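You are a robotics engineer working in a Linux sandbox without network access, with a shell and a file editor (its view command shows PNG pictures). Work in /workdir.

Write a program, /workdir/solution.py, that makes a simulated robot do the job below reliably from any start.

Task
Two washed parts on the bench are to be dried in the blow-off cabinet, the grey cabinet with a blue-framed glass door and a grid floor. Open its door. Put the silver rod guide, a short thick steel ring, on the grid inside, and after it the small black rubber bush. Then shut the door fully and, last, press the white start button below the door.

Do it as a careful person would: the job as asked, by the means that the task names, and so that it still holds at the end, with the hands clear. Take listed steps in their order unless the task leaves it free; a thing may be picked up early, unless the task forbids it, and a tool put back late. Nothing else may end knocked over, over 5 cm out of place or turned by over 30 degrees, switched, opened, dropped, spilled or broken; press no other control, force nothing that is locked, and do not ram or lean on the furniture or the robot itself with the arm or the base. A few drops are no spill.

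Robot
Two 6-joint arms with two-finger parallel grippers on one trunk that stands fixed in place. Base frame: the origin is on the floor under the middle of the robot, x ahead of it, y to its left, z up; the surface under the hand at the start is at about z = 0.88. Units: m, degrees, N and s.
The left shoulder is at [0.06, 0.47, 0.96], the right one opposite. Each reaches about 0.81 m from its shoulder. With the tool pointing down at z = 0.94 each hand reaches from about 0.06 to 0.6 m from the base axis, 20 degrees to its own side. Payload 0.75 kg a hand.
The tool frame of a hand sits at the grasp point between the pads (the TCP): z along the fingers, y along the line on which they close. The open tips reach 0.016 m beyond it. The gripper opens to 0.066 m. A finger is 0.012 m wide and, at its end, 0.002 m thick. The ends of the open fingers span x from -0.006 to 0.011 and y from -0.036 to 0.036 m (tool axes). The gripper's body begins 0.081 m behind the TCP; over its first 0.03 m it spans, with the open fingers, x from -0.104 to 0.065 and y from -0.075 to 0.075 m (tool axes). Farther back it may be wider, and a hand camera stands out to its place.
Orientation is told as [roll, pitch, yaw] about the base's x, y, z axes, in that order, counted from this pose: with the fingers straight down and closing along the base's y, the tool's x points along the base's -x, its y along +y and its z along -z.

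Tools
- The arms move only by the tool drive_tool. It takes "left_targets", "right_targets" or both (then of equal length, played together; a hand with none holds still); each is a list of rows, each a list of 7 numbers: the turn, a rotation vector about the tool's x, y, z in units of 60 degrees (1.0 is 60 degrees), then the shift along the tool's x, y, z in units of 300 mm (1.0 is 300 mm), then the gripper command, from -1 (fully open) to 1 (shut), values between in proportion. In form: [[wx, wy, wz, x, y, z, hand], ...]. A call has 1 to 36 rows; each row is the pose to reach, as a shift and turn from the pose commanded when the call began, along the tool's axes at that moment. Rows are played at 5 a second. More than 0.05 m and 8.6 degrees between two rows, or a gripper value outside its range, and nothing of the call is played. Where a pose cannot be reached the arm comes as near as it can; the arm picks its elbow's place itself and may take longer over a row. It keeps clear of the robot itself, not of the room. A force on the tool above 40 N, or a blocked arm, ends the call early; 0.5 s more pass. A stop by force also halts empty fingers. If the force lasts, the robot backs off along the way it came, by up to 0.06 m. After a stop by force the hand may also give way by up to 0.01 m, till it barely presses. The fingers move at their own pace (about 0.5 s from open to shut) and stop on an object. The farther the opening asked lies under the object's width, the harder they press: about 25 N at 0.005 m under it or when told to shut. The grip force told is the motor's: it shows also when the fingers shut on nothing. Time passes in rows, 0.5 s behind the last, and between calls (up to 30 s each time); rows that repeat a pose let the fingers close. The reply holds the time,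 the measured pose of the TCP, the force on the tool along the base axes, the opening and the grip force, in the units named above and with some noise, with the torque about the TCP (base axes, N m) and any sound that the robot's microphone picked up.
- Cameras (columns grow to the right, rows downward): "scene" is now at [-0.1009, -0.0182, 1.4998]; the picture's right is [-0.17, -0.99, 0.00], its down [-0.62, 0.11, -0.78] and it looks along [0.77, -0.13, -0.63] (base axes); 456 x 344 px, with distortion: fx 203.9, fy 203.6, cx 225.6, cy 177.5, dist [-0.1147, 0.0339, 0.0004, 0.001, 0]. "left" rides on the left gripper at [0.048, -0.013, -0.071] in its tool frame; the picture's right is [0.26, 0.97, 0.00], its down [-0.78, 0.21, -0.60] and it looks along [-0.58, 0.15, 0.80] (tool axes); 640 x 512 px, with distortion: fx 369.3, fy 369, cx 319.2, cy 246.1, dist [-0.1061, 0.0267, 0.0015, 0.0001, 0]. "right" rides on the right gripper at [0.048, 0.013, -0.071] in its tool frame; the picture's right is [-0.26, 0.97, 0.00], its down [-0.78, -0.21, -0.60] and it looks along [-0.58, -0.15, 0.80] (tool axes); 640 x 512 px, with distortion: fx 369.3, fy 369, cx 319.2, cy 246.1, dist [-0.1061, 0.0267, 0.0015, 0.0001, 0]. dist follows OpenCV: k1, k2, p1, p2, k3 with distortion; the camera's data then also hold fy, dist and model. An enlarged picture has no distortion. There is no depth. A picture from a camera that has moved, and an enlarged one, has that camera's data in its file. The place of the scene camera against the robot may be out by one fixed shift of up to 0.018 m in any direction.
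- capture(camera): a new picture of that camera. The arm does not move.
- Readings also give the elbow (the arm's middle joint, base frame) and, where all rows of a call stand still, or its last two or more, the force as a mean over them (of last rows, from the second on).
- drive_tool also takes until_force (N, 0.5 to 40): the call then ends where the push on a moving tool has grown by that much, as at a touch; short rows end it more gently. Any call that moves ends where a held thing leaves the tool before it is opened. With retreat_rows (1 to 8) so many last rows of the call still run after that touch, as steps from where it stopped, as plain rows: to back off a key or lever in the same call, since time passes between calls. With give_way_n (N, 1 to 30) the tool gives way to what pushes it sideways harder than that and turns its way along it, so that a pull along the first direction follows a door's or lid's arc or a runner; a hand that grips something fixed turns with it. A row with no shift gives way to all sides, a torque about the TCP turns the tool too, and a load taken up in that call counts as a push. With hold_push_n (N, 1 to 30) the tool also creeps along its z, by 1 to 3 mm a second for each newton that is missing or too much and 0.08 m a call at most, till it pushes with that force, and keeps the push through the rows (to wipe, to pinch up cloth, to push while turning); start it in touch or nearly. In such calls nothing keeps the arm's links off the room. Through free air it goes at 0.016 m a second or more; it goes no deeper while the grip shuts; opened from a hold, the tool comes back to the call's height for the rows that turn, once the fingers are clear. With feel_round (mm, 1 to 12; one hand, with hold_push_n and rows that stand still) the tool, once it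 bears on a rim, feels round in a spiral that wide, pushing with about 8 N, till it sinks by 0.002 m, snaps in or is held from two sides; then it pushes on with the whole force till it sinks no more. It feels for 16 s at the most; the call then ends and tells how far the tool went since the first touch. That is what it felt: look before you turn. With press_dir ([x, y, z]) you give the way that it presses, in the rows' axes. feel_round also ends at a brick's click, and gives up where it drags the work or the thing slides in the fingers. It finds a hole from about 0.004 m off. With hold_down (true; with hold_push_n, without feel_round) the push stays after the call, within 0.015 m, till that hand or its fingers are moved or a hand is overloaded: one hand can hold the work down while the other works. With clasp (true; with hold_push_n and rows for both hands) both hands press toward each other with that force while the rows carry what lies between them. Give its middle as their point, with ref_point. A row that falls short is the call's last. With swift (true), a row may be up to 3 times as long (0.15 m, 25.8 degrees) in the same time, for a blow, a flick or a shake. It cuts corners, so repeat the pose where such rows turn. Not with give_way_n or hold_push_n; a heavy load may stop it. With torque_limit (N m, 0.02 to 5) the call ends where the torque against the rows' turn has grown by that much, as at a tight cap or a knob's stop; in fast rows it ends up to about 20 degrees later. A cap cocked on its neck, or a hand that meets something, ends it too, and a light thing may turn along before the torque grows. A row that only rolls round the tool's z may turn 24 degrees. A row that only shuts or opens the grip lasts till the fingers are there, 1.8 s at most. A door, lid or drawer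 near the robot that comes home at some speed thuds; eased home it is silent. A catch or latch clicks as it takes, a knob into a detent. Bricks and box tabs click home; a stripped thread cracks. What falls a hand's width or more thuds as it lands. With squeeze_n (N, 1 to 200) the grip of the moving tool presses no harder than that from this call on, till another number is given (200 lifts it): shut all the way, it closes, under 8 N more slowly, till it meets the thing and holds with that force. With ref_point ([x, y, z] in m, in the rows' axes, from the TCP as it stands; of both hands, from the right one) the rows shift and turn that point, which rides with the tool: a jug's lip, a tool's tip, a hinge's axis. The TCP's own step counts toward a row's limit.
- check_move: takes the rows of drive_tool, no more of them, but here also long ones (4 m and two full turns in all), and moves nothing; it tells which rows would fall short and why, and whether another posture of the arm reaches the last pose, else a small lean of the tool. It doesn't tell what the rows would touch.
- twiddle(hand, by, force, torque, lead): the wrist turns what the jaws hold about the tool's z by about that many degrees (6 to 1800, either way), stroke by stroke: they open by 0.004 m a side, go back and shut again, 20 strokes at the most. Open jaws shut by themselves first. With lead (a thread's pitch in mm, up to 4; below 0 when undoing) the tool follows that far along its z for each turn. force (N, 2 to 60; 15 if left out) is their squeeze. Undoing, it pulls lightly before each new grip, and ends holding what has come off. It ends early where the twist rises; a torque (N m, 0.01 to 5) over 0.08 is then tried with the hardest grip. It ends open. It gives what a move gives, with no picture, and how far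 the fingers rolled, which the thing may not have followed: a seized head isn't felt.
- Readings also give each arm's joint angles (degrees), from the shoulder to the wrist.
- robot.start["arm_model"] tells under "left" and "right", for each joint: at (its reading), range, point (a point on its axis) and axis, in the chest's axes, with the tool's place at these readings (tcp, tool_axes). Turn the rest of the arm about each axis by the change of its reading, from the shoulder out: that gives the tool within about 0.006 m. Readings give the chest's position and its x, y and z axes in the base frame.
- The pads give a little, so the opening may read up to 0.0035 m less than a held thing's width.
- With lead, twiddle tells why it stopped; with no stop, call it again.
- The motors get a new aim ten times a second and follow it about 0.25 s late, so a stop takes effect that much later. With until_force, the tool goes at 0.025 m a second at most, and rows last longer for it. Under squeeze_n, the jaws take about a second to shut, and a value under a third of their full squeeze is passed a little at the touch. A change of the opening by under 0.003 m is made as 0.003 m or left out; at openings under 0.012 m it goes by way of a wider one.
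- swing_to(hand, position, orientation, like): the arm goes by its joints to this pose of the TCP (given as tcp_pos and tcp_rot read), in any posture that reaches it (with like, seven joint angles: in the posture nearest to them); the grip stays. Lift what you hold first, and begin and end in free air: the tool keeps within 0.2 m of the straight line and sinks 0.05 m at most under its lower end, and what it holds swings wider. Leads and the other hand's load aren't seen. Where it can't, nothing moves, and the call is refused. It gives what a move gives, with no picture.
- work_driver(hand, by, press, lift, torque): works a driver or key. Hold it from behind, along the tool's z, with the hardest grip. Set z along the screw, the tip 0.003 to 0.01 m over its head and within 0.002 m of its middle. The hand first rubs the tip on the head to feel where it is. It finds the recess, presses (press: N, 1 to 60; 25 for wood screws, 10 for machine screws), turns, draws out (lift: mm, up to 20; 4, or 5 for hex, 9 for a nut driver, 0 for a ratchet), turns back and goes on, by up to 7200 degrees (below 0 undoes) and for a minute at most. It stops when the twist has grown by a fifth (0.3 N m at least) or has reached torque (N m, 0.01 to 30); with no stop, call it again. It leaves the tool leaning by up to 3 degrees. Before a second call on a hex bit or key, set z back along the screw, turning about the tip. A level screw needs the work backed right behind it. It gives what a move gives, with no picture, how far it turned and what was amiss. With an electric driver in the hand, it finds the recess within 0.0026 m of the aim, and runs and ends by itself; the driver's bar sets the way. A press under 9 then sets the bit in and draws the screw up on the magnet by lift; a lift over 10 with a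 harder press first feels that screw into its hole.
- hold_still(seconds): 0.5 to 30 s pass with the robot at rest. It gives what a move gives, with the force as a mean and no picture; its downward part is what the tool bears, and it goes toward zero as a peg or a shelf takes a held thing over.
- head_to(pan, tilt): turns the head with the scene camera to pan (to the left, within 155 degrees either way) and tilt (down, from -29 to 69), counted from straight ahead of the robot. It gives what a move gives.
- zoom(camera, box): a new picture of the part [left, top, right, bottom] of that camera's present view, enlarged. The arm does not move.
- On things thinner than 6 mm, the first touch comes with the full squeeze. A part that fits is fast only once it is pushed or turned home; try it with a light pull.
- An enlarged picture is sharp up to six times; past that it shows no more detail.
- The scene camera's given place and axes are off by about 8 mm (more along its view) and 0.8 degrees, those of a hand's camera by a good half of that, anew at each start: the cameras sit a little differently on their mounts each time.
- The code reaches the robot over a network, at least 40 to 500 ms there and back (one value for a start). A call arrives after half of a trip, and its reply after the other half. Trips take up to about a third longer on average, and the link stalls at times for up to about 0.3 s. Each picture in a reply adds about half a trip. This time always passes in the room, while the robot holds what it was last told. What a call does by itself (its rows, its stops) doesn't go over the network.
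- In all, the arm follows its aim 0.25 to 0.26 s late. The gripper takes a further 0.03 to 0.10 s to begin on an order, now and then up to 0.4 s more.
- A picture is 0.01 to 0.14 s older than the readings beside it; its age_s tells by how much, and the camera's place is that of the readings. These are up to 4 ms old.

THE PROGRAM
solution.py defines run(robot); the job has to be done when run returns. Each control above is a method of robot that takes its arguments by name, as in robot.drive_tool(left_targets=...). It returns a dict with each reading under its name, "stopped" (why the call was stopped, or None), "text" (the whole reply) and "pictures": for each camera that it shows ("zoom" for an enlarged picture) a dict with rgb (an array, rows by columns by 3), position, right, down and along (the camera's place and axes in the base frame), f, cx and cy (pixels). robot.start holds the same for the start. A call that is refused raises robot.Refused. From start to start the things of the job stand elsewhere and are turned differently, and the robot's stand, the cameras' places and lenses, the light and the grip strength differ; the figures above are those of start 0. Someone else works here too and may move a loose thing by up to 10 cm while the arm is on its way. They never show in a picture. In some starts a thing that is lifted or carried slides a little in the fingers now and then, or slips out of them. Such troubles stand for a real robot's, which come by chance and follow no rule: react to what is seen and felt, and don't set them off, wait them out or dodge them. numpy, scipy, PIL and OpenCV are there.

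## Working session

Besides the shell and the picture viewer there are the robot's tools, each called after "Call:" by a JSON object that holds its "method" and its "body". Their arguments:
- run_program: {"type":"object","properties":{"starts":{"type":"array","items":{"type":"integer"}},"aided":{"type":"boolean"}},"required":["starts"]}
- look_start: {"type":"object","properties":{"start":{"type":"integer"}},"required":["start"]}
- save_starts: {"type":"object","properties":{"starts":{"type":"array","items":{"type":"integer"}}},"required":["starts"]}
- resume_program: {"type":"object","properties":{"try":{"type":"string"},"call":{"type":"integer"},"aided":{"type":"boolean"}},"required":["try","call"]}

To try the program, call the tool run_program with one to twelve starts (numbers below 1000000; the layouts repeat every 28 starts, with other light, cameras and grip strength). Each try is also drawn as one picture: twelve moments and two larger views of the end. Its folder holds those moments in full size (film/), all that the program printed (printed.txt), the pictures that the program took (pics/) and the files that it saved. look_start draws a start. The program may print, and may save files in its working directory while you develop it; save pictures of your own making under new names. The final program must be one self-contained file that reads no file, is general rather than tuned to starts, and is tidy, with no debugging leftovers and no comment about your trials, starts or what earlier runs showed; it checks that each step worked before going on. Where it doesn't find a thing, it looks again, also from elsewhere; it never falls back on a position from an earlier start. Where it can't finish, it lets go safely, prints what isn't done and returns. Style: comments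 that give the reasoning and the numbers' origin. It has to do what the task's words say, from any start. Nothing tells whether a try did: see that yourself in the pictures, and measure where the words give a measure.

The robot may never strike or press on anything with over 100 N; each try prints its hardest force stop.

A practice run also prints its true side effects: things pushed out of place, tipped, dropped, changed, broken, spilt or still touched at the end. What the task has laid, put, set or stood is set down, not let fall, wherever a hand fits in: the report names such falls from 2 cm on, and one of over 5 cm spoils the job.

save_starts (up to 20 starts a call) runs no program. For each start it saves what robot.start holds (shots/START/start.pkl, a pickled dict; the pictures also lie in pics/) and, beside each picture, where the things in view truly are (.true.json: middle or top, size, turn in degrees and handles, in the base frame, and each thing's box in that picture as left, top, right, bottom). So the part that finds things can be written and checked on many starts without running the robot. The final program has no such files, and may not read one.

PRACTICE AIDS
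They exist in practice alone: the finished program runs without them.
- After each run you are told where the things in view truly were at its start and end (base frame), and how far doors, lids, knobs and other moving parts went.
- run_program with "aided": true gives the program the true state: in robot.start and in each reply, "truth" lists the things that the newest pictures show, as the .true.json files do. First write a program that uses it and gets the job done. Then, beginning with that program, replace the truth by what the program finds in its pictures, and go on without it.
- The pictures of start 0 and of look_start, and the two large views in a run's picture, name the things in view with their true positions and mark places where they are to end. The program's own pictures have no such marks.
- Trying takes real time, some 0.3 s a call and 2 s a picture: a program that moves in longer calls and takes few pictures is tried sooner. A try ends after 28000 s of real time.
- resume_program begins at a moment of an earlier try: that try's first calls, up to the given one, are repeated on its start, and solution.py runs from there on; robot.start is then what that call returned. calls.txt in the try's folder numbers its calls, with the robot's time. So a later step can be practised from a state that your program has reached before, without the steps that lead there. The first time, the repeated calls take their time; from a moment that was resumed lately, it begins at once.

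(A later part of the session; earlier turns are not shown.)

Call:
{"method": "run_program", "body": {"starts": [124,125,126,127,128,129,130,131,132,133]}}

```text
start 124: the program ran to its end; ended at 259 s after 133 calls; force stops 0; side effects: none; picture: runs/017_start124/film.png
truly, at the start (base frame, m): blow-off cabinet door middle [0.433, -0.102, 1.162], turned to 0.0 degrees (shut 0.0, open 110.0); wet rod guide middle [0.321, -0.39, 0.891], turned -158.0 degrees; blow-off cabinet grid top [0.585, -0.1, 1.012], turned -90.0 degrees; test bush middle [0.3, -0.178, 0.895], turned 22.0 degrees; blow-off cabinet start button middle [0.418, -0.055, 0.915], slid to -0.0 (shut 0.0, open 0.004); salt test coupon middle [0.395, 0.39, 0.921], turned -90.0 degrees; salt spray chamber start button middle [0.32, 0.435, 0.83], slid to -0.0 (shut 0.0, open 0.004); venting drill guard door middle [0.434, -0.698, 1.264], turned to 0.0 degrees (shut 0.0, open 110.0); salt spray chamber stop button middle [0.32, 0.345, 0.83], slid to -0.0 (shut 0.0, open 0.004); venting drill start button middle [0.418, -0.655, 0.915], slid to -0.0 (shut 0.0, open 0.004); blow-off cabinet stop button middle [0.418, -0.145, 0.915], slid to -0.0 (shut 0.0, open 0.004); venting drill stop button middle [0.418, -0.745, 0.915], slid to -0.0 (shut 0.0, open 0.004)
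truly, at the end (base frame, m): blow-off cabinet door middle [0.433, -0.102, 1.162], turned to -0.0 degrees (shut 0.0, open 110.0); wet rod guide middle [0.527, -0.08, 1.023], turned -104.0 degrees; test bush middle [0.526, -0.158, 1.027], turned 2.0 degrees; blow-off cabinet start button middle [0.418, -0.055, 0.915], slid to -0.0 (shut 0.0, open 0.004); salt test coupon middle [0.395, 0.39, 0.921], turned -90.0 degrees; venting drill start button middle [0.418, -0.655, 0.915], slid to -0.0 (shut 0.0, open 0.004); venting drill guard door middle [0.434, -0.698, 1.264], turned to 0.0 degrees (shut 0.0, open 110.0); salt spray chamber start button middle [0.32, 0.435, 0.83], slid to -0.0 (shut 0.0, open 0.004); salt spray chamber stop button middle [0.32, 0.345, 0.83], slid to -0.0 (shut 0.0, open 0.004); venting drill stop button middle [0.418, -0.745, 0.915], slid to -0.0 (shut 0.0, open 0.004); venting drill drill middle [0.595, -0.722, 1.08], turned to -0.0 degrees (shut 0.0, open 360.0); air bench nuts drawer middle [0.476, -0.545, 0.747], slid to 0.0 (shut 0.0, open 0.352); blow-off cabinet stop button middle [0.418, -0.145, 0.915], slid to -0.0 (shut 0.0, open 0.004)
truly, parts that move: blow-off cabinet door turns from 0 (shut) to 110 (open) degrees: 0 at the start, 0 to 91.7 on the way, -0 at the end; blow-off cabinet start button slides from 0 (shut) to 4 (open) mm: -0 at the start, -0 to 4 on the way, -0 at the end; salt spray chamber start button slides from 0 (shut) to 4 (open) mm: -0 at the start, -0 to -0 on the way, -0 at the end; venting drill guard door turns from 0 (shut) to 110 (open) degrees: 0 at the start, 0 to 0 on the way, 0 at the end; salt spray chamber stop button slides from 0 (shut) to 4 (open) mm: -0 at the start, -0 to -0 on the way,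 -0 at the end; venting drill start button slides from 0 (shut) to 4 (open) mm: -0 at the start, -0 to -0 on the way, -0 at the end; blow-off cabinet stop button slides from 0 (shut) to 4 (open) mm: -0 at the start, -0 to -0 on the way, -0 at the end; venting drill stop button slides from 0 (shut) to 4 (open) mm: -0 at the start, -0 to -0 on the way, -0 at the end
Trying again: the rod guide is not where it was.
Done: both parts are on the grid, the door is shut and the cabinet has started.

start 125: the program ran to its end; ended at 277 s after 131 calls; force stops 0; side effects: none; picture: runs/017_start125/film.png
truly, at the start (base frame, m): blow-off cabinet door middle [0.483, -0.052, 1.162], turned to 0.0 degrees (shut 0.0, open 110.0); wet rod guide middle [0.455, -0.303, 0.891], turned 82.0 degrees; blow-off cabinet grid top [0.635, -0.05, 1.012], turned -90.0 degrees; test bush middle [0.333, -0.248, 0.895], turned -141.0 degrees; blow-off cabinet start button middle [0.468, -0.005, 0.915], slid to -0.0 (shut 0.0, open 0.004); venting drill guard door middle [0.484, -0.648, 1.264], turned to 0.0 degrees (shut 0.0, open 110.0); salt test coupon middle [0.445, 0.44, 0.921], turned -90.0 degrees; venting drill start button middle [0.468, -0.605, 0.915], slid to -0.0 (shut 0.0, open 0.004); salt spray chamber start button middle [0.37, 0.485, 0.83], slid to -0.0 (shut 0.0, open 0.004); salt spray chamber stop button middle [0.37, 0.395, 0.83], slid to -0.0 (shut 0.0, open 0.004); venting drill stop button middle [0.468, -0.695, 0.915], slid to -0.0 (shut 0.0, open 0.004); venting drill drill middle [0.645, -0.672, 1.08], turned to -0.0 degrees (shut 0.0, open 360.0)
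truly, at the end (base frame, m): blow-off cabinet door middle [0.483, -0.052, 1.162], turned to -0.0 degrees (shut 0.0, open 110.0); wet rod guide middle [0.563, -0.045, 1.023], turned 160.0 degrees; blow-off cabinet grid top [0.635, -0.05, 1.012], turned -90.0 degrees; test bush middle [0.559, -0.126, 1.027], turned -153.0 degrees; blow-off cabinet start button middle [0.468, -0.005, 0.915], slid to -0.0 (shut 0.0, open 0.004); salt test coupon middle [0.445, 0.44, 0.921], turned -90.0 degrees; venting drill start button middle [0.468, -0.605, 0.915], slid to -0.0 (shut 0.0, open 0.004); venting drill guard door middle [0.484, -0.648, 1.264], turned to 0.0 degrees (shut 0.0, open 110.0); salt spray chamber start button middle [0.37, 0.485, 0.83], slid to -0.0 (shut 0.0, open 0.004); venting drill stop button middle [0.468, -0.695, 0.915], slid to -0.0 (shut 0.0, open 0.004); salt spray chamber stop button middle [0.37, 0.395, 0.83], slid to -0.0 (shut 0.0, open 0.004); venting drill drill middle [0.645, -0.672, 1.08], turned to -0.0 degrees (shut 0.0, open 360.0); air bench nuts drawer middle [0.526, -0.495, 0.747], slid to 0.0 (shut 0.0, open 0.352); blow-off cabinet stop button middle [0.468, -0.095, 0.915], slid to -0.0 (shut 0.0, open 0.004); venting drill drill slide middle [0.645, -0.754, 1.077], slid to 0.0 (shut 0.0, open 0.036)
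truly, parts that move: blow-off cabinet door turns from 0 (shut) to 110 (open) degrees: 0 at the start, 0 to 93.5 on the way, -0 at the end; blow-off cabinet start button slides from 0 (shut) to 4 (open) mm: -0 at the start, -0 to 4 on the way, -0 at the end; venting drill guard door turns from 0 (shut) to 110 (open) degrees: 0 at the start, 0 to 0 on the way, 0 at the end; venting drill start button slides from 0 (shut) to 4 (open) mm: -0 at the start, -0 to -0 on the way, -0 at the end; salt spray chamber start button slides from 0 (shut) to 4 (open) mm: -0 at the start, -0 to -0 on the way, -0 at the end; salt spray chamber stop button slides from 0 (shut) to 4 (open) mm: -0 at the start, -0 to -0 on the way, -0 at the end; venting drill stop button slides from 0 (shut) to 4 (open) mm: -0 at the start, -0 to -0 on the way, -0 at the end; venting drill drill turns from 0 (shut) to 360 (open) degrees: -0 at the start, -0 to -0 on the way, -0 at the end
Trying again: the rod guide is not where it was.
Done: both parts are on the grid, the door is shut and the cabinet has started.

start 126: the program ran to its end; ended at 263 s after 127 calls; force stops 0; side effects: none; picture: runs/017_start126/film.png
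truly, at the start (base frame, m): blow-off cabinet door middle [0.483, -0.052, 1.162], turned to 0.0 degrees (shut 0.0, open 110.0); wet rod guide middle [0.398, -0.192, 0.891], turned -15.0 degrees; blow-off cabinet grid top [0.635, -0.05, 1.012], turned -90.0 degrees; test bush middle [0.363, -0.075, 0.895], turned 10.0 degrees; blow-off cabinet start button middle [0.468, -0.005, 0.915], slid to -0.0 (shut 0.0, open 0.004); venting drill guard door middle [0.484, -0.648, 1.264], turned to 0.0 degrees (shut 0.0, open 110.0); salt test coupon middle [0.445, 0.44, 0.921], turned -90.0 degrees; venting drill start button middle [0.468, -0.605, 0.915], slid to -0.0 (shut 0.0, open 0.004); salt spray chamber start button middle [0.37, 0.485, 0.83], slid to -0.0 (shut 0.0, open 0.004); salt spray chamber stop button middle [0.37, 0.395, 0.83], slid to -0.0 (shut 0.0, open 0.004); venting drill stop button middle [0.468, -0.695, 0.915], slid to -0.0 (shut 0.0, open 0.004); venting drill drill middle [0.645, -0.672, 1.08], turned to -0.0 degrees (shut 0.0, open 360.0)
truly, at the end (base frame, m): blow-off cabinet door middle [0.483, -0.052, 1.162], turned to -0.0 degrees (shut 0.0, open 110.0); wet rod guide middle [0.562, -0.057, 1.023], turned 6.0 degrees; test bush middle [0.561, -0.123, 1.027], turned -19.0 degrees; blow-off cabinet start button middle [0.468, -0.005, 0.915], slid to -0.0 (shut 0.0, open 0.004); venting drill start button middle [0.468, -0.605, 0.915], slid to -0.0 (shut 0.0, open 0.004); salt test coupon middle [0.445, 0.44, 0.921], turned -90.0 degrees; venting drill guard door middle [0.484, -0.648, 1.264], turned to 0.0 degrees (shut 0.0, open 110.0); venting drill stop button middle [0.468, -0.695, 0.915], slid to -0.0 (shut 0.0, open 0.004);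 salt spray chamber start button middle [0.37, 0.485, 0.83], slid to -0.0 (shut 0.0, open 0.004); salt spray chamber stop button middle [0.37, 0.395, 0.83], slid to -0.0 (shut 0.0, open 0.004); venting drill drill middle [0.645, -0.672, 1.08], turned to -0.0 degrees (shut 0.0, open 360.0); air bench nuts drawer middle [0.526, -0.495, 0.747], slid to 0.0 (shut 0.0, open 0.352); venting drill drill slide middle [0.645, -0.754, 1.077], slid to 0.0 (shut 0.0, open 0.036); blow-off cabinet stop button middle [0.468, -0.095, 0.915], slid to -0.0 (shut 0.0, open 0.004)
truly, parts that move: blow-off cabinet door turns from 0 (shut) to 110 (open) degrees: 0 at the start, 0 to 93 on the way, -0 at the end; blow-off cabinet start button slides from 0 (shut) to 4 (open) mm: -0 at the start, -0 to 4 on the way, -0 at the end; venting drill guard door turns from 0 (shut) to 110 (open) degrees: 0 at the start, 0 to 0 on the way, 0 at the end; venting drill start button slides from 0 (shut) to 4 (open) mm: -0 at the start, -0 to -0 on the way, -0 at the end; salt spray chamber start button slides from 0 (shut) to 4 (open) mm: -0 at the start, -0 to -0 on the way, -0 at the end; salt spray chamber stop button slides from 0 (shut) to 4 (open) mm: -0 at the start, -0 to -0 on the way, -0 at the end; venting drill stop button slides from 0 (shut) to 4 (open) mm: -0 at the start, -0 to -0 on the way, -0 at the end; venting drill drill turns from 0 (shut) to 360 (open) degrees: -0 at the start, -0 to -0 on the way, -0 at the end
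Done: both parts are on the grid, the door is shut and the cabinet has started.

start 127: the program ran to its end; ended at 238 s after 122 calls; force stops 0; side effects: none; picture: runs/017_start127/film.png
truly, at the start (base frame, m): blow-off cabinet door middle [0.433, -0.102, 1.162], turned to 0.0 degrees (shut 0.0, open 110.0); wet rod guide middle [0.367, -0.3, 0.891], turned 37.0 degrees; blow-off cabinet grid top [0.585, -0.1, 1.012], turned -90.0 degrees; test bush middle [0.284, -0.274, 0.895], turned 164.0 degrees; blow-off cabinet start button middle [0.418, -0.055, 0.915], slid to -0.0 (shut 0.0, open 0.004); salt test coupon middle [0.395, 0.39, 0.921], turned -90.0 degrees; salt spray chamber start button middle [0.32, 0.435, 0.83], slid to -0.0 (shut 0.0, open 0.004); venting drill guard door middle [0.434, -0.698, 1.264], turned to 0.0 degrees (shut 0.0, open 110.0); salt spray chamber stop button middle [0.32, 0.345, 0.83], slid to -0.0 (shut 0.0, open 0.004); venting drill start button middle [0.418, -0.655, 0.915], slid to -0.0 (shut 0.0, open 0.004); blow-off cabinet stop button middle [0.418, -0.145, 0.915], slid to -0.0 (shut 0.0, open 0.004); venting drill stop button middle [0.418, -0.745, 0.915], slid to -0.0 (shut 0.0, open 0.004)
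truly, at the end (base frame, m): blow-off cabinet door middle [0.433, -0.102, 1.162], turned to -0.0 degrees (shut 0.0, open 110.0); wet rod guide middle [0.523, -0.08, 1.023], turned 11.0 degrees; blow-off cabinet grid top [0.585, -0.1, 1.012], turned -90.0 degrees; test bush middle [0.524, -0.16, 1.027], turned -176.0 degrees; blow-off cabinet start button middle [0.418, -0.055, 0.915], slid to -0.0 (shut 0.0, open 0.004); salt test coupon middle [0.395, 0.39, 0.921], turned -90.0 degrees; venting drill start button middle [0.418, -0.655, 0.915], slid to -0.0 (shut 0.0, open 0.004); venting drill guard door middle [0.434, -0.698, 1.264], turned to 0.0 degrees (shut 0.0, open 110.0); salt spray chamber start button middle [0.32, 0.435, 0.83], slid to -0.0 (shut 0.0, open 0.004); salt spray chamber stop button middle [0.32, 0.345, 0.83], slid to -0.0 (shut 0.0, open 0.004); venting drill stop button middle [0.418, -0.745, 0.915], slid to -0.0 (shut 0.0, open 0.004); blow-off cabinet stop button middle [0.418, -0.145, 0.915], slid to -0.0 (shut 0.0, open 0.004); venting drill drill middle [0.595, -0.722, 1.08], turned to -0.0 degrees (shut 0.0, open 360.0); air bench nuts drawer middle [0.476, -0.545, 0.747], slid to 0.0 (shut 0.0, open 0.352)
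truly, parts that move: blow-off cabinet door turns from 0 (shut) to 110 (open) degrees: 0 at the start, 0 to 92.3 on the way, -0 at the end; blow-off cabinet start button slides from 0 (shut) to 4 (open) mm: -0 at the start, -0 to 4 on the way, -0 at the end; salt spray chamber start button slides from 0 (shut) to 4 (open) mm: -0 at the start, -0 to -0 on the way, -0 at the end; venting drill guard door turns from 0 (shut) to 110 (open) degrees: 0 at the start, 0 to 0 on the way, 0 at the end; salt spray chamber stop button slides from 0 (shut) to 4 (open) mm: -0 at the start, -0 to -0 on the way, -0 at the end; venting drill start button slides from 0 (shut) to 4 (open) mm: -0 at the start, -0 to -0 on the way, -0 at the end; blow-off cabinet stop button slides from 0 (shut) to 4 (open) mm: -0 at the start, -0 to -0 on the way, -0 at the end; venting drill stop button slides from 0 (shut) to 4 (open) mm: -0 at the start, -0 to -0 on the way, -0 at the end
Done: both parts are on the grid, the door is shut and the cabinet has started.

start 128: the program ran to its end; ended at 683 s after 293 calls; force stops 0; side effects: none; picture: runs/017_start128/film.png
truly, at the start (base frame, m): blow-off cabinet door middle [0.433, -0.002, 1.162], turned to 0.0 degrees (shut 0.0, open 110.0); wet rod guide middle [0.398, -0.42, 0.891], turned -34.0 degrees; blow-off cabinet grid top [0.585, 0.0, 1.012], turned -90.0 degrees; test bush middle [0.361, -0.198, 0.895], turned -49.0 degrees; blow-off cabinet start button middle [0.418, 0.045, 0.915], slid to -0.0 (shut 0.0, open 0.004); venting drill guard door middle [0.434, -0.598, 1.264], turned to 0.0 degrees (shut 0.0, open 110.0); salt test coupon middle [0.395, 0.49, 0.921], turned -90.0 degrees; venting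 drill start button middle [0.418, -0.555, 0.915], slid to -0.0 (shut 0.0, open 0.004); venting drill stop button middle [0.418, -0.645, 0.915], slid to -0.0 (shut 0.0, open 0.004); salt spray chamber stop button middle [0.32, 0.445, 0.83], slid to -0.0 (shut 0.0, open 0.004); salt spray chamber start button middle [0.32, 0.535, 0.83], slid to -0.0 (shut 0.0, open 0.004); venting drill drill middle [0.595, -0.622, 1.08], turned to -0.0 degrees (shut 0.0, open 360.0); venting drill drill slide middle [0.595, -0.704, 1.077], slid to 0.0 (shut 0.0, open 0.036); air bench nuts drawer middle [0.476, -0.445, 0.747], slid to 0.0 (shut 0.0, open 0.352); salt spray chamber test time dial middle [0.311, 0.49, 0.71], turned to 0.0 degrees (shut 0.0, open 120.0)
truly, at the end (base frame, m): blow-off cabinet door middle [0.433, -0.002, 1.162], turned to -0.0 degrees (shut 0.0, open 110.0); wet rod guide middle [0.5, 0.0, 1.023], turned -151.0 degrees; blow-off cabinet grid top [0.585, 0.0, 1.012], turned -90.0 degrees; test bush middle [0.504, -0.07, 1.027], turned -64.0 degrees; blow-off cabinet start button middle [0.418, 0.045, 0.915], slid to -0.0 (shut 0.0, open 0.004); salt test coupon middle [0.395, 0.49, 0.921], turned -90.0 degrees; venting drill start button middle [0.418, -0.555, 0.915], slid to -0.0 (shut 0.0, open 0.004); venting drill guard door middle [0.434, -0.598, 1.264], turned to 0.0 degrees (shut 0.0, open 110.0); venting drill stop button middle [0.418, -0.645, 0.915], slid to -0.0 (shut 0.0, open 0.004); salt spray chamber stop button middle [0.32, 0.445, 0.83], slid to -0.0 (shut 0.0, open 0.004); salt spray chamber start button middle [0.32, 0.535, 0.83], slid to -0.0 (shut 0.0, open 0.004); venting drill drill middle [0.595, -0.622, 1.08], turned to -0.0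 degrees (shut 0.0, open 360.0); air bench nuts drawer middle [0.476, -0.445, 0.747], slid to 0.0 (shut 0.0, open 0.352); venting drill drill slide middle [0.595, -0.704, 1.077], slid to 0.0 (shut 0.0, open 0.036); salt spray chamber test time dial middle [0.311, 0.49, 0.71], turned to 0.0 degrees (shut 0.0, open 120.0)
truly, parts that move: blow-off cabinet door turns from 0 (shut) to 110 (open) degrees: 0 at the start, 0 to 93.6 on the way, -0 at the end; blow-off cabinet start button slides from 0 (shut) to 4 (open) mm: -0 at the start, -0 to 4 on the way, -0 at the end; venting drill guard door turns from 0 (shut) to 110 (open) degrees: 0 at the start, 0 to 0 on the way, 0 at the end; venting drill start button slides from 0 (shut) to 4 (open) mm: -0 at the start, -0 to -0 on the way, -0 at the end; venting drill stop button slides from 0 (shut) to 4 (open) mm: -0 at the start, -0 to -0 on the way, -0 at the end; salt spray chamber stop button slides from 0 (shut) to 4 (open) mm: -0 at the start, -0 to -0 on the way, -0 at the end; salt spray chamber start button slides from 0 (shut) to 4 (open) mm: -0 at the start, -0 to -0 on the way, -0 at the end; venting drill drill turns from 0 (shut) to 360 (open) degrees: -0 at the start, -0 to -0 on the way, -0 at the end
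Trying again: the right arm was stopped in row 13 (right hand): the held thing left the tool.
Trying again: the rod guide seems to be 23 mm aside.
Trying again: the rod guide is not where it was.
Trying again: the rod guide is not where it was.
Trying again: the rod guide is not where it was.
Trying again: the rod guide is not where it was.
Done: both parts are on the grid, the door is shut and the cabinet has started.

start 129: the program ran to its end; ended at 258 s after 125 calls; force stops 0; side effects: none; picture: runs/017_start129/film.png
truly, at the start (base frame, m): blow-off cabinet door middle [0.433, -0.052, 1.162], turned to 0.0 degrees (shut 0.0, open 110.0); wet rod guide middle [0.398, -0.319, 0.891], turned 166.0 degrees; blow-off cabinet grid top [0.585, -0.05, 1.012], turned -90.0 degrees; test bush middle [0.319, -0.126, 0.895], turned -6.0 degrees; blow-off cabinet start button middle [0.418, -0.005, 0.915], slid to -0.0 (shut 0.0, open 0.004); venting drill guard door middle [0.434, -0.648, 1.264], turned to 0.0 degrees (shut 0.0, open 110.0); salt test coupon middle [0.395, 0.44, 0.921], turned -90.0 degrees; venting drill start button middle [0.418, -0.605, 0.915], slid to -0.0 (shut 0.0, open 0.004); salt spray chamber start button middle [0.32, 0.485, 0.83], slid to -0.0 (shut 0.0, open 0.004); salt spray chamber stop button middle [0.32, 0.395, 0.83], slid to -0.0 (shut 0.0, open 0.004); venting drill stop button middle [0.418, -0.695, 0.915], slid to -0.0 (shut 0.0, open 0.004); venting drill drill middle [0.595, -0.672, 1.08], turned to -0.0 degrees (shut 0.0, open 360.0); venting drill drill slide middle [0.595, -0.754, 1.077], slid to 0.0 (shut 0.0, open 0.036); air bench nuts drawer middle [0.476, -0.495, 0.747], slid to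 0.0 (shut 0.0, open 0.352); salt spray chamber test time dial middle [0.311, 0.44, 0.71], turned to 0.0 degrees (shut 0.0, open 120.0)
truly, at the end (base frame, m): blow-off cabinet door middle [0.433, -0.052, 1.162], turned to -0.0 degrees (shut 0.0, open 110.0); wet rod guide middle [0.513, -0.031, 1.023], turned -160.0 degrees; blow-off cabinet grid top [0.585, -0.05, 1.012], turned -90.0 degrees; test bush middle [0.527, -0.109, 1.027], turned -36.0 degrees; blow-off cabinet start button middle [0.418, -0.005, 0.915], slid to -0.0 (shut 0.0, open 0.004); salt test coupon middle [0.395, 0.44, 0.921], turned -90.0 degrees; venting drill start button middle [0.418, -0.605, 0.915], slid to -0.0 (shut 0.0, open 0.004); venting drill guard door middle [0.434, -0.648, 1.264], turned to 0.0 degrees (shut 0.0, open 110.0); venting drill stop button middle [0.418, -0.695, 0.915], slid to -0.0 (shut 0.0, open 0.004); salt spray chamber start button middle [0.32, 0.485, 0.83], slid to -0.0 (shut 0.0, open 0.004); salt spray chamber stop button middle [0.32, 0.395, 0.83], slid to -0.0 (shut 0.0, open 0.004); venting drill drill middle [0.595, -0.672, 1.08], turned to -0.0 degrees (shut 0.0, open 360.0); air bench nuts drawer middle [0.476, -0.495, 0.747], slid to 0.0 (shut 0.0, open 0.352); venting drill drill slide middle [0.595, -0.754, 1.077], slid to 0.0 (shut 0.0, open 0.036); blow-off cabinet stop button middle [0.418, -0.095, 0.915], slid to -0.0 (shut 0.0, open 0.004); salt spray chamber test time dial middle [0.311, 0.44, 0.71], turned to 0.0 degrees (shut 0.0, open 120.0)
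truly, parts that move: blow-off cabinet door turns from 0 (shut) to 110 (open) degrees: 0 at the start, 0 to 92 on the way, -0 at the end; blow-off cabinet start button slides from 0 (shut) to 4 (open) mm: -0 at the start, -0 to 4 on the way, -0 at the end; venting drill guard door turns from 0 (shut) to 110 (open) degrees: 0 at the start, 0 to 0 on the way, 0 at the end; venting drill start button slides from 0 (shut) to 4 (open) mm: -0 at the start, -0 to -0 on the way, -0 at the end; salt spray chamber start button slides from 0 (shut) to 4 (open) mm: -0 at the start, -0 to -0 on the way, -0 at the end; salt spray chamber stop button slides from 0 (shut) to 4 (open) mm: -0 at the start, -0 to -0 on the way, -0 at the end; venting drill stop button slides from 0 (shut) to 4 (open) mm: -0 at the start, -0 to -0 on the way, -0 at the end; venting drill drill turns from 0 (shut) to 360 (open) degrees: -0 at the start, -0 to -0 on the way, -0 at the end
Done: both parts are on the grid, the door is shut and the cabinet has started.

start 130: the program ran to its end; ended at 244 s after 125 calls; force stops 0; side effects: none; picture: runs/017_start130/film.png
truly, at the start (base frame, m): blow-off cabinet door middle [0.433, -0.102, 1.162], turned to 0.0 degrees (shut 0.0, open 110.0); wet rod guide middle [0.387, -0.351, 0.891], turned -48.0 degrees; blow-off cabinet grid top [0.585, -0.1, 1.012], turned -90.0 degrees; test bush middle [0.305, -0.172, 0.895], turned 134.0 degrees; blow-off cabinet start button middle [0.418, -0.055, 0.915], slid to -0.0 (shut 0.0, open 0.004); salt test coupon middle [0.395, 0.39, 0.921], turned -90.0 degrees; salt spray chamber start button middle [0.32, 0.435, 0.83], slid to -0.0 (shut 0.0, open 0.004); venting drill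 guard door middle [0.434, -0.698, 1.264], turned to 0.0 degrees (shut 0.0, open 110.0); salt spray chamber stop button middle [0.32, 0.345, 0.83], slid to -0.0 (shut 0.0, open 0.004); venting drill start button middle [0.418, -0.655, 0.915], slid to -0.0 (shut 0.0, open 0.004); blow-off cabinet stop button middle [0.418, -0.145, 0.915], slid to -0.0 (shut 0.0, open 0.004); venting drill stop button middle [0.418, -0.745, 0.915], slid to -0.0 (shut 0.0, open 0.004); venting drill drill middle [0.595, -0.722, 1.08], turned to -0.0 degrees (shut 0.0, open 360.0)
truly, at the end (base frame, m): blow-off cabinet door middle [0.433, -0.102, 1.162], turned to -0.0 degrees (shut 0.0, open 110.0); wet rod guide middle [0.521, -0.076, 1.023], turned -18.0 degrees; blow-off cabinet grid top [0.585, -0.1, 1.012], turned -90.0 degrees; test bush middle [0.524, -0.159, 1.027], turned 75.0 degrees; blow-off cabinet start button middle [0.418, -0.055, 0.915], slid to -0.0 (shut 0.0, open 0.004); salt test coupon middle [0.395, 0.39, 0.921], turned -90.0 degrees; venting drill start button middle [0.418, -0.655, 0.915], slid to -0.0 (shut 0.0, open 0.004); venting drill guard door middle [0.434, -0.698, 1.264], turned to 0.0 degrees (shut 0.0, open 110.0); salt spray chamber start button middle [0.32, 0.435, 0.83], slid to -0.0 (shut 0.0, open 0.004); venting drill stop button middle [0.418, -0.745, 0.915], slid to -0.0 (shut 0.0, open 0.004); salt spray chamber stop button middle [0.32, 0.345, 0.83], slid to -0.0 (shut 0.0, open 0.004); venting drill drill middle [0.595, -0.722, 1.08], turned to -0.0 degrees (shut 0.0, open 360.0); air bench nuts drawer middle [0.476, -0.545, 0.747], slid to 0.0 (shut 0.0, open 0.352); blow-off cabinet stop button middle [0.418, -0.145, 0.915], slid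 to -0.0 (shut 0.0, open 0.004); venting drill drill slide middle [0.595, -0.804, 1.077], slid to 0.0 (shut 0.0, open 0.036)
truly, parts that move: blow-off cabinet door turns from 0 (shut) to 110 (open) degrees: 0 at the start, 0 to 92.5 on the way, -0 at the end; blow-off cabinet start button slides from 0 (shut) to 4 (open) mm: -0 at the start, -0 to 4 on the way, -0 at the end; salt spray chamber start button slides from 0 (shut) to 4 (open) mm: -0 at the start, -0 to -0 on the way, -0 at the end; venting drill guard door turns from 0 (shut) to 110 (open) degrees: 0 at the start, 0 to 0 on the way, 0 at the end; salt spray chamber stop button slides from 0 (shut) to 4 (open) mm: -0 at the start, -0 to -0 on the way, -0 at the end; venting drill start button slides from 0 (shut) to 4 (open) mm: -0 at the start, -0 to -0 on the way, -0 at the end; blow-off cabinet stop button slides from 0 (shut) to 4 (open) mm: -0 at the start, -0 to -0 on the way, -0 at the end; venting drill stop button slides from 0 (shut) to 4 (open) mm: -0 at the start, -0 to -0 on the way, -0 at the end
Done: both parts are on the grid, the door is shut and the cabinet has started.

start 131: the program ran to its end; ended at 247 s after 124 calls; force stops 0; side effects: none; picture: runs/017_start131/film.png
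truly, at the start (base frame, m): blow-off cabinet door middle [0.483, -0.152, 1.162], turned to 0.0 degrees (shut 0.0, open 110.0); wet rod guide middle [0.391, -0.409, 0.891], turned -5.0 degrees; blow-off cabinet grid top [0.635, -0.15, 1.012], turned -90.0 degrees; test bush middle [0.337, -0.362, 0.895], turned 4.0 degrees; blow-off cabinet start button middle [0.468, -0.105, 0.915], slid to -0.0 (shut 0.0, open 0.004); salt test coupon middle [0.445, 0.34, 0.921], turned -90.0 degrees; salt spray chamber start button middle [0.37, 0.385, 0.83], slid to -0.0 (shut 0.0, open 0.004); venting drill guard door middle [0.484, -0.748, 1.264], turned to 0.0 degrees (shut 0.0, open 110.0); venting drill start button middle [0.468, -0.705, 0.915], slid to -0.0 (shut 0.0, open 0.004); salt spray chamber stop button middle [0.37, 0.295, 0.83], slid to -0.0 (shut 0.0, open 0.004); blow-off cabinet stop button middle [0.468, -0.195, 0.915], slid to -0.0 (shut 0.0, open 0.004); venting drill stop button middle [0.468, -0.795, 0.915], slid to -0.0 (shut 0.0, open 0.004)
truly, at the end (base frame, m): blow-off cabinet door middle [0.483, -0.152, 1.162], turned to -0.0 degrees (shut 0.0, open 110.0); wet rod guide middle [0.559, -0.153, 1.023], turned 56.0 degrees; blow-off cabinet grid top [0.635, -0.15, 1.012], turned -90.0 degrees; test bush middle [0.559, -0.222, 1.027], turned 25.0 degrees; blow-off cabinet start button middle [0.468, -0.105, 0.915], slid to -0.0 (shut 0.0, open 0.004); salt test coupon middle [0.445, 0.34, 0.921], turned -90.0 degrees; venting drill start button middle [0.468, -0.705, 0.915], slid to -0.0 (shut 0.0, open 0.004); salt spray chamber start button middle [0.37, 0.385, 0.83], slid to -0.0 (shut 0.0, open 0.004); blow-off cabinet stop button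 middle [0.468, -0.195, 0.915], slid to -0.0 (shut 0.0, open 0.004); venting drill guard door middle [0.484, -0.748, 1.264], turned to 0.0 degrees (shut 0.0, open 110.0); salt spray chamber stop button middle [0.37, 0.295, 0.83], slid to -0.0 (shut 0.0, open 0.004); venting drill stop button middle [0.468, -0.795, 0.915], slid to -0.0 (shut 0.0, open 0.004); air bench nuts drawer middle [0.526, -0.595, 0.747], slid to 0.0 (shut 0.0, open 0.352)
truly, parts that move: blow-off cabinet door turns from 0 (shut) to 110 (open) degrees: 0 at the start, 0 to 92.1 on the way, -0 at the end; blow-off cabinet start button slides from 0 (shut) to 4 (open) mm: -0 at the start, -0 to 4 on the way, -0 at the end; salt spray chamber start button slides from 0 (shut) to 4 (open) mm: -0 at the start, -0 to -0 on the way, -0 at the end; venting drill guard door turns from 0 (shut) to 110 (open) degrees: 0 at the start, 0 to 0 on the way, 0 at the end; venting drill start button slides from 0 (shut) to 4 (open) mm: -0 at the start, -0 to -0 on the way, -0 at the end; salt spray chamber stop button slides from 0 (shut) to 4 (open) mm: -0 at the start, -0 to -0 on the way, -0 at the end; blow-off cabinet stop button slides from 0 (shut) to 4 (open) mm: -0 at the start, -0 to -0 on the way, -0 at the end; venting drill stop button slides from 0 (shut) to 4 (open) mm: -0 at the start, -0 to -0 on the way, -0 at the end
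Done: both parts are on the grid, the door is shut and the cabinet has started.

start 132: the program ran to its end; ended at 249 s after 123 calls; force stops 0; side effects: none; picture: runs/017_start132/film.png
truly, at the start (base frame, m): blow-off cabinet door middle [0.483, -0.152, 1.162], turned to 0.0 degrees (shut 0.0, open 110.0); wet rod guide middle [0.355, -0.327, 0.891], turned -54.0 degrees; test bush middle [0.407, -0.219, 0.895], turned -175.0 degrees; blow-off cabinet start button middle [0.468, -0.105, 0.915], slid to -0.0 (shut 0.0, open 0.004); salt test coupon middle [0.445, 0.34, 0.921], turned -90.0 degrees; salt spray chamber start button middle [0.37, 0.385, 0.83], slid to -0.0 (shut 0.0, open 0.004); venting drill guard door middle [0.484, -0.748, 1.264], turned to 0.0 degrees (shut 0.0, open 110.0); venting drill start button middle [0.468, -0.705, 0.915], slid to -0.0 (shut 0.0, open 0.004); salt spray chamber stop button middle [0.37, 0.295, 0.83], slid to -0.0 (shut 0.0, open 0.004); blow-off cabinet stop button middle [0.468, -0.195, 0.915], slid to -0.0 (shut 0.0, open 0.004); venting drill stop button middle [0.468, -0.795, 0.915], slid to -0.0 (shut 0.0, open 0.004)
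truly, at the end (base frame, m): blow-off cabinet door middle [0.483, -0.152, 1.162], turned to -0.0 degrees (shut 0.0, open 110.0); wet rod guide middle [0.576, -0.13, 1.023], turned -20.0 degrees; blow-off cabinet grid top [0.635, -0.15, 1.012], turned -90.0 degrees; test bush middle [0.574, -0.211, 1.027], turned -179.0 degrees; blow-off cabinet start button middle [0.468, -0.105, 0.915], slid to -0.0 (shut 0.0, open 0.004); salt test coupon middle [0.445, 0.34, 0.921], turned -90.0 degrees; venting drill start button middle [0.468, -0.705, 0.915], slid to -0.0 (shut 0.0, open 0.004); salt spray chamber start button middle [0.37, 0.385, 0.83], slid to -0.0 (shut 0.0, open 0.004); venting drill guard door middle [0.484, -0.748, 1.264], turned to 0.0 degrees (shut 0.0, open 110.0); blow-off cabinet stop button middle [0.468, -0.195, 0.915], slid to -0.0 (shut 0.0, open 0.004); salt spray chamber stop button middle [0.37, 0.295, 0.83], slid to -0.0 (shut 0.0, open 0.004); venting drill stop button middle [0.468, -0.795, 0.915], slid to -0.0 (shut 0.0, open 0.004); air bench nuts drawer middle [0.526, -0.595, 0.747], slid to 0.0 (shut 0.0, open 0.352)
truly, parts that move: blow-off cabinet door turns from 0 (shut) to 110 (open) degrees: 0 at the start, 0 to 92.2 on the way, -0 at the end; blow-off cabinet start button slides from 0 (shut) to 4 (open) mm: -0 at the start, -0 to 4 on the way, -0 at the end; salt spray chamber start button slides from 0 (shut) to 4 (open) mm: -0 at the start, -0 to -0 on the way, -0 at the end; venting drill guard door turns from 0 (shut) to 110 (open) degrees: 0 at the start, 0 to 0 on the way, 0 at the end; venting drill start button slides from 0 (shut) to 4 (open) mm: -0 at the start, -0 to -0 on the way, -0 at the end; salt spray chamber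 stop button slides from 0 (shut) to 4 (open) mm: -0 at the start, -0 to -0 on the way, -0 at the end; blow-off cabinet stop button slides from 0 (shut) to 4 (open) mm: -0 at the start, -0 to -0 on the way, -0 at the end; venting drill stop button slides from 0 (shut) to 4 (open) mm: -0 at the start, -0 to -0 on the way, -0 at the end
Done: both parts are on the grid, the door is shut and the cabinet has started.

start 133: the program ran to its end; ended at 230 s after 123 calls; force stops 0; side effects: none; picture: runs/017_start133/film.png
truly, at the start (base frame, m): blow-off cabinet door middle [0.483, -0.152, 1.162], turned to 0.0 degrees (shut 0.0, open 110.0); wet rod guide middle [0.453, -0.452, 0.891], turned 74.0 degrees; blow-off cabinet grid top [0.635, -0.15, 1.012], turned -90.0 degrees; test bush middle [0.436, -0.294, 0.895], turned -113.0 degrees; blow-off cabinet start button middle [0.468, -0.105, 0.915], slid to -0.0 (shut 0.0, open 0.004); salt test coupon middle [0.445, 0.34, 0.921], turned -90.0 degrees; salt spray chamber start button middle [0.37, 0.385, 0.83], slid to -0.0 (shut 0.0, open 0.004); venting drill guard door middle [0.484, -0.748, 1.264], turned to 0.0 degrees (shut 0.0, open 110.0); venting drill start button middle [0.468, -0.705, 0.915], slid to -0.0 (shut 0.0, open 0.004); salt spray chamber stop button middle [0.37, 0.295, 0.83], slid to -0.0 (shut 0.0, open 0.004); blow-off cabinet stop button middle [0.468, -0.195, 0.915], slid to -0.0 (shut 0.0, open 0.004); venting drill stop button middle [0.468, -0.795, 0.915], slid to -0.0 (shut 0.0, open 0.004)
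truly, at the end (base frame, m): blow-off cabinet door middle [0.483, -0.152, 1.162], turned to -0.0 degrees (shut 0.0, open 110.0); wet rod guide middle [0.575, -0.13, 1.023], turned 125.0 degrees; blow-off cabinet grid top [0.635, -0.15, 1.012], turned -90.0 degrees; test bush middle [0.574, -0.21, 1.027], turned -108.0 degrees; blow-off cabinet start button middle [0.468, -0.105, 0.915], slid to -0.0 (shut 0.0, open 0.004); salt test coupon middle [0.445, 0.34, 0.921], turned -90.0 degrees; venting drill start button middle [0.468, -0.705, 0.915], slid to -0.0 (shut 0.0, open 0.004); salt spray chamber start button middle [0.37, 0.385, 0.83], slid to -0.0 (shut 0.0, open 0.004); blow-off cabinet stop button middle [0.468, -0.195, 0.915], slid to -0.0 (shut 0.0, open 0.004); venting drill guard door middle [0.484, -0.748, 1.264], turned to 0.0 degrees (shut 0.0, open 110.0); salt spray chamber stop button middle [0.37, 0.295, 0.83], slid to -0.0 (shut 0.0, open 0.004); venting drill stop button middle [0.468, -0.795, 0.915], slid to -0.0 (shut 0.0, open 0.004); air bench nuts drawer middle [0.526, -0.595, 0.747], slid to 0.0 (shut 0.0, open 0.352)
truly, parts that move: blow-off cabinet door turns from 0 (shut) to 110 (open) degrees: 0 at the start, 0 to 92.9 on the way, -0 at the end; blow-off cabinet start button slides from 0 (shut) to 4 (open) mm: -0 at the start, -0 to 4 on the way, -0 at the end; salt spray chamber start button slides from 0 (shut) to 4 (open) mm: -0 at the start, -0 to -0 on the way, -0 at the end; venting drill guard door turns from 0 (shut) to 110 (open) degrees: 0 at the start, 0 to 0 on the way, 0 at the end; venting drill start button slides from 0 (shut) to 4 (open) mm: -0 at the start, -0 to -0 on the way, -0 at the end; salt spray chamber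 stop button slides from 0 (shut) to 4 (open) mm: -0 at the start, -0 to -0 on the way, -0 at the end; blow-off cabinet stop button slides from 0 (shut) to 4 (open) mm: -0 at the start, -0 to -0 on the way, -0 at the end; venting drill stop button slides from 0 (shut) to 4 (open) mm: -0 at the start, -0 to -0 on the way, -0 at the end
Done: both parts are on the grid, the door is shut and the cabinet has started.
```

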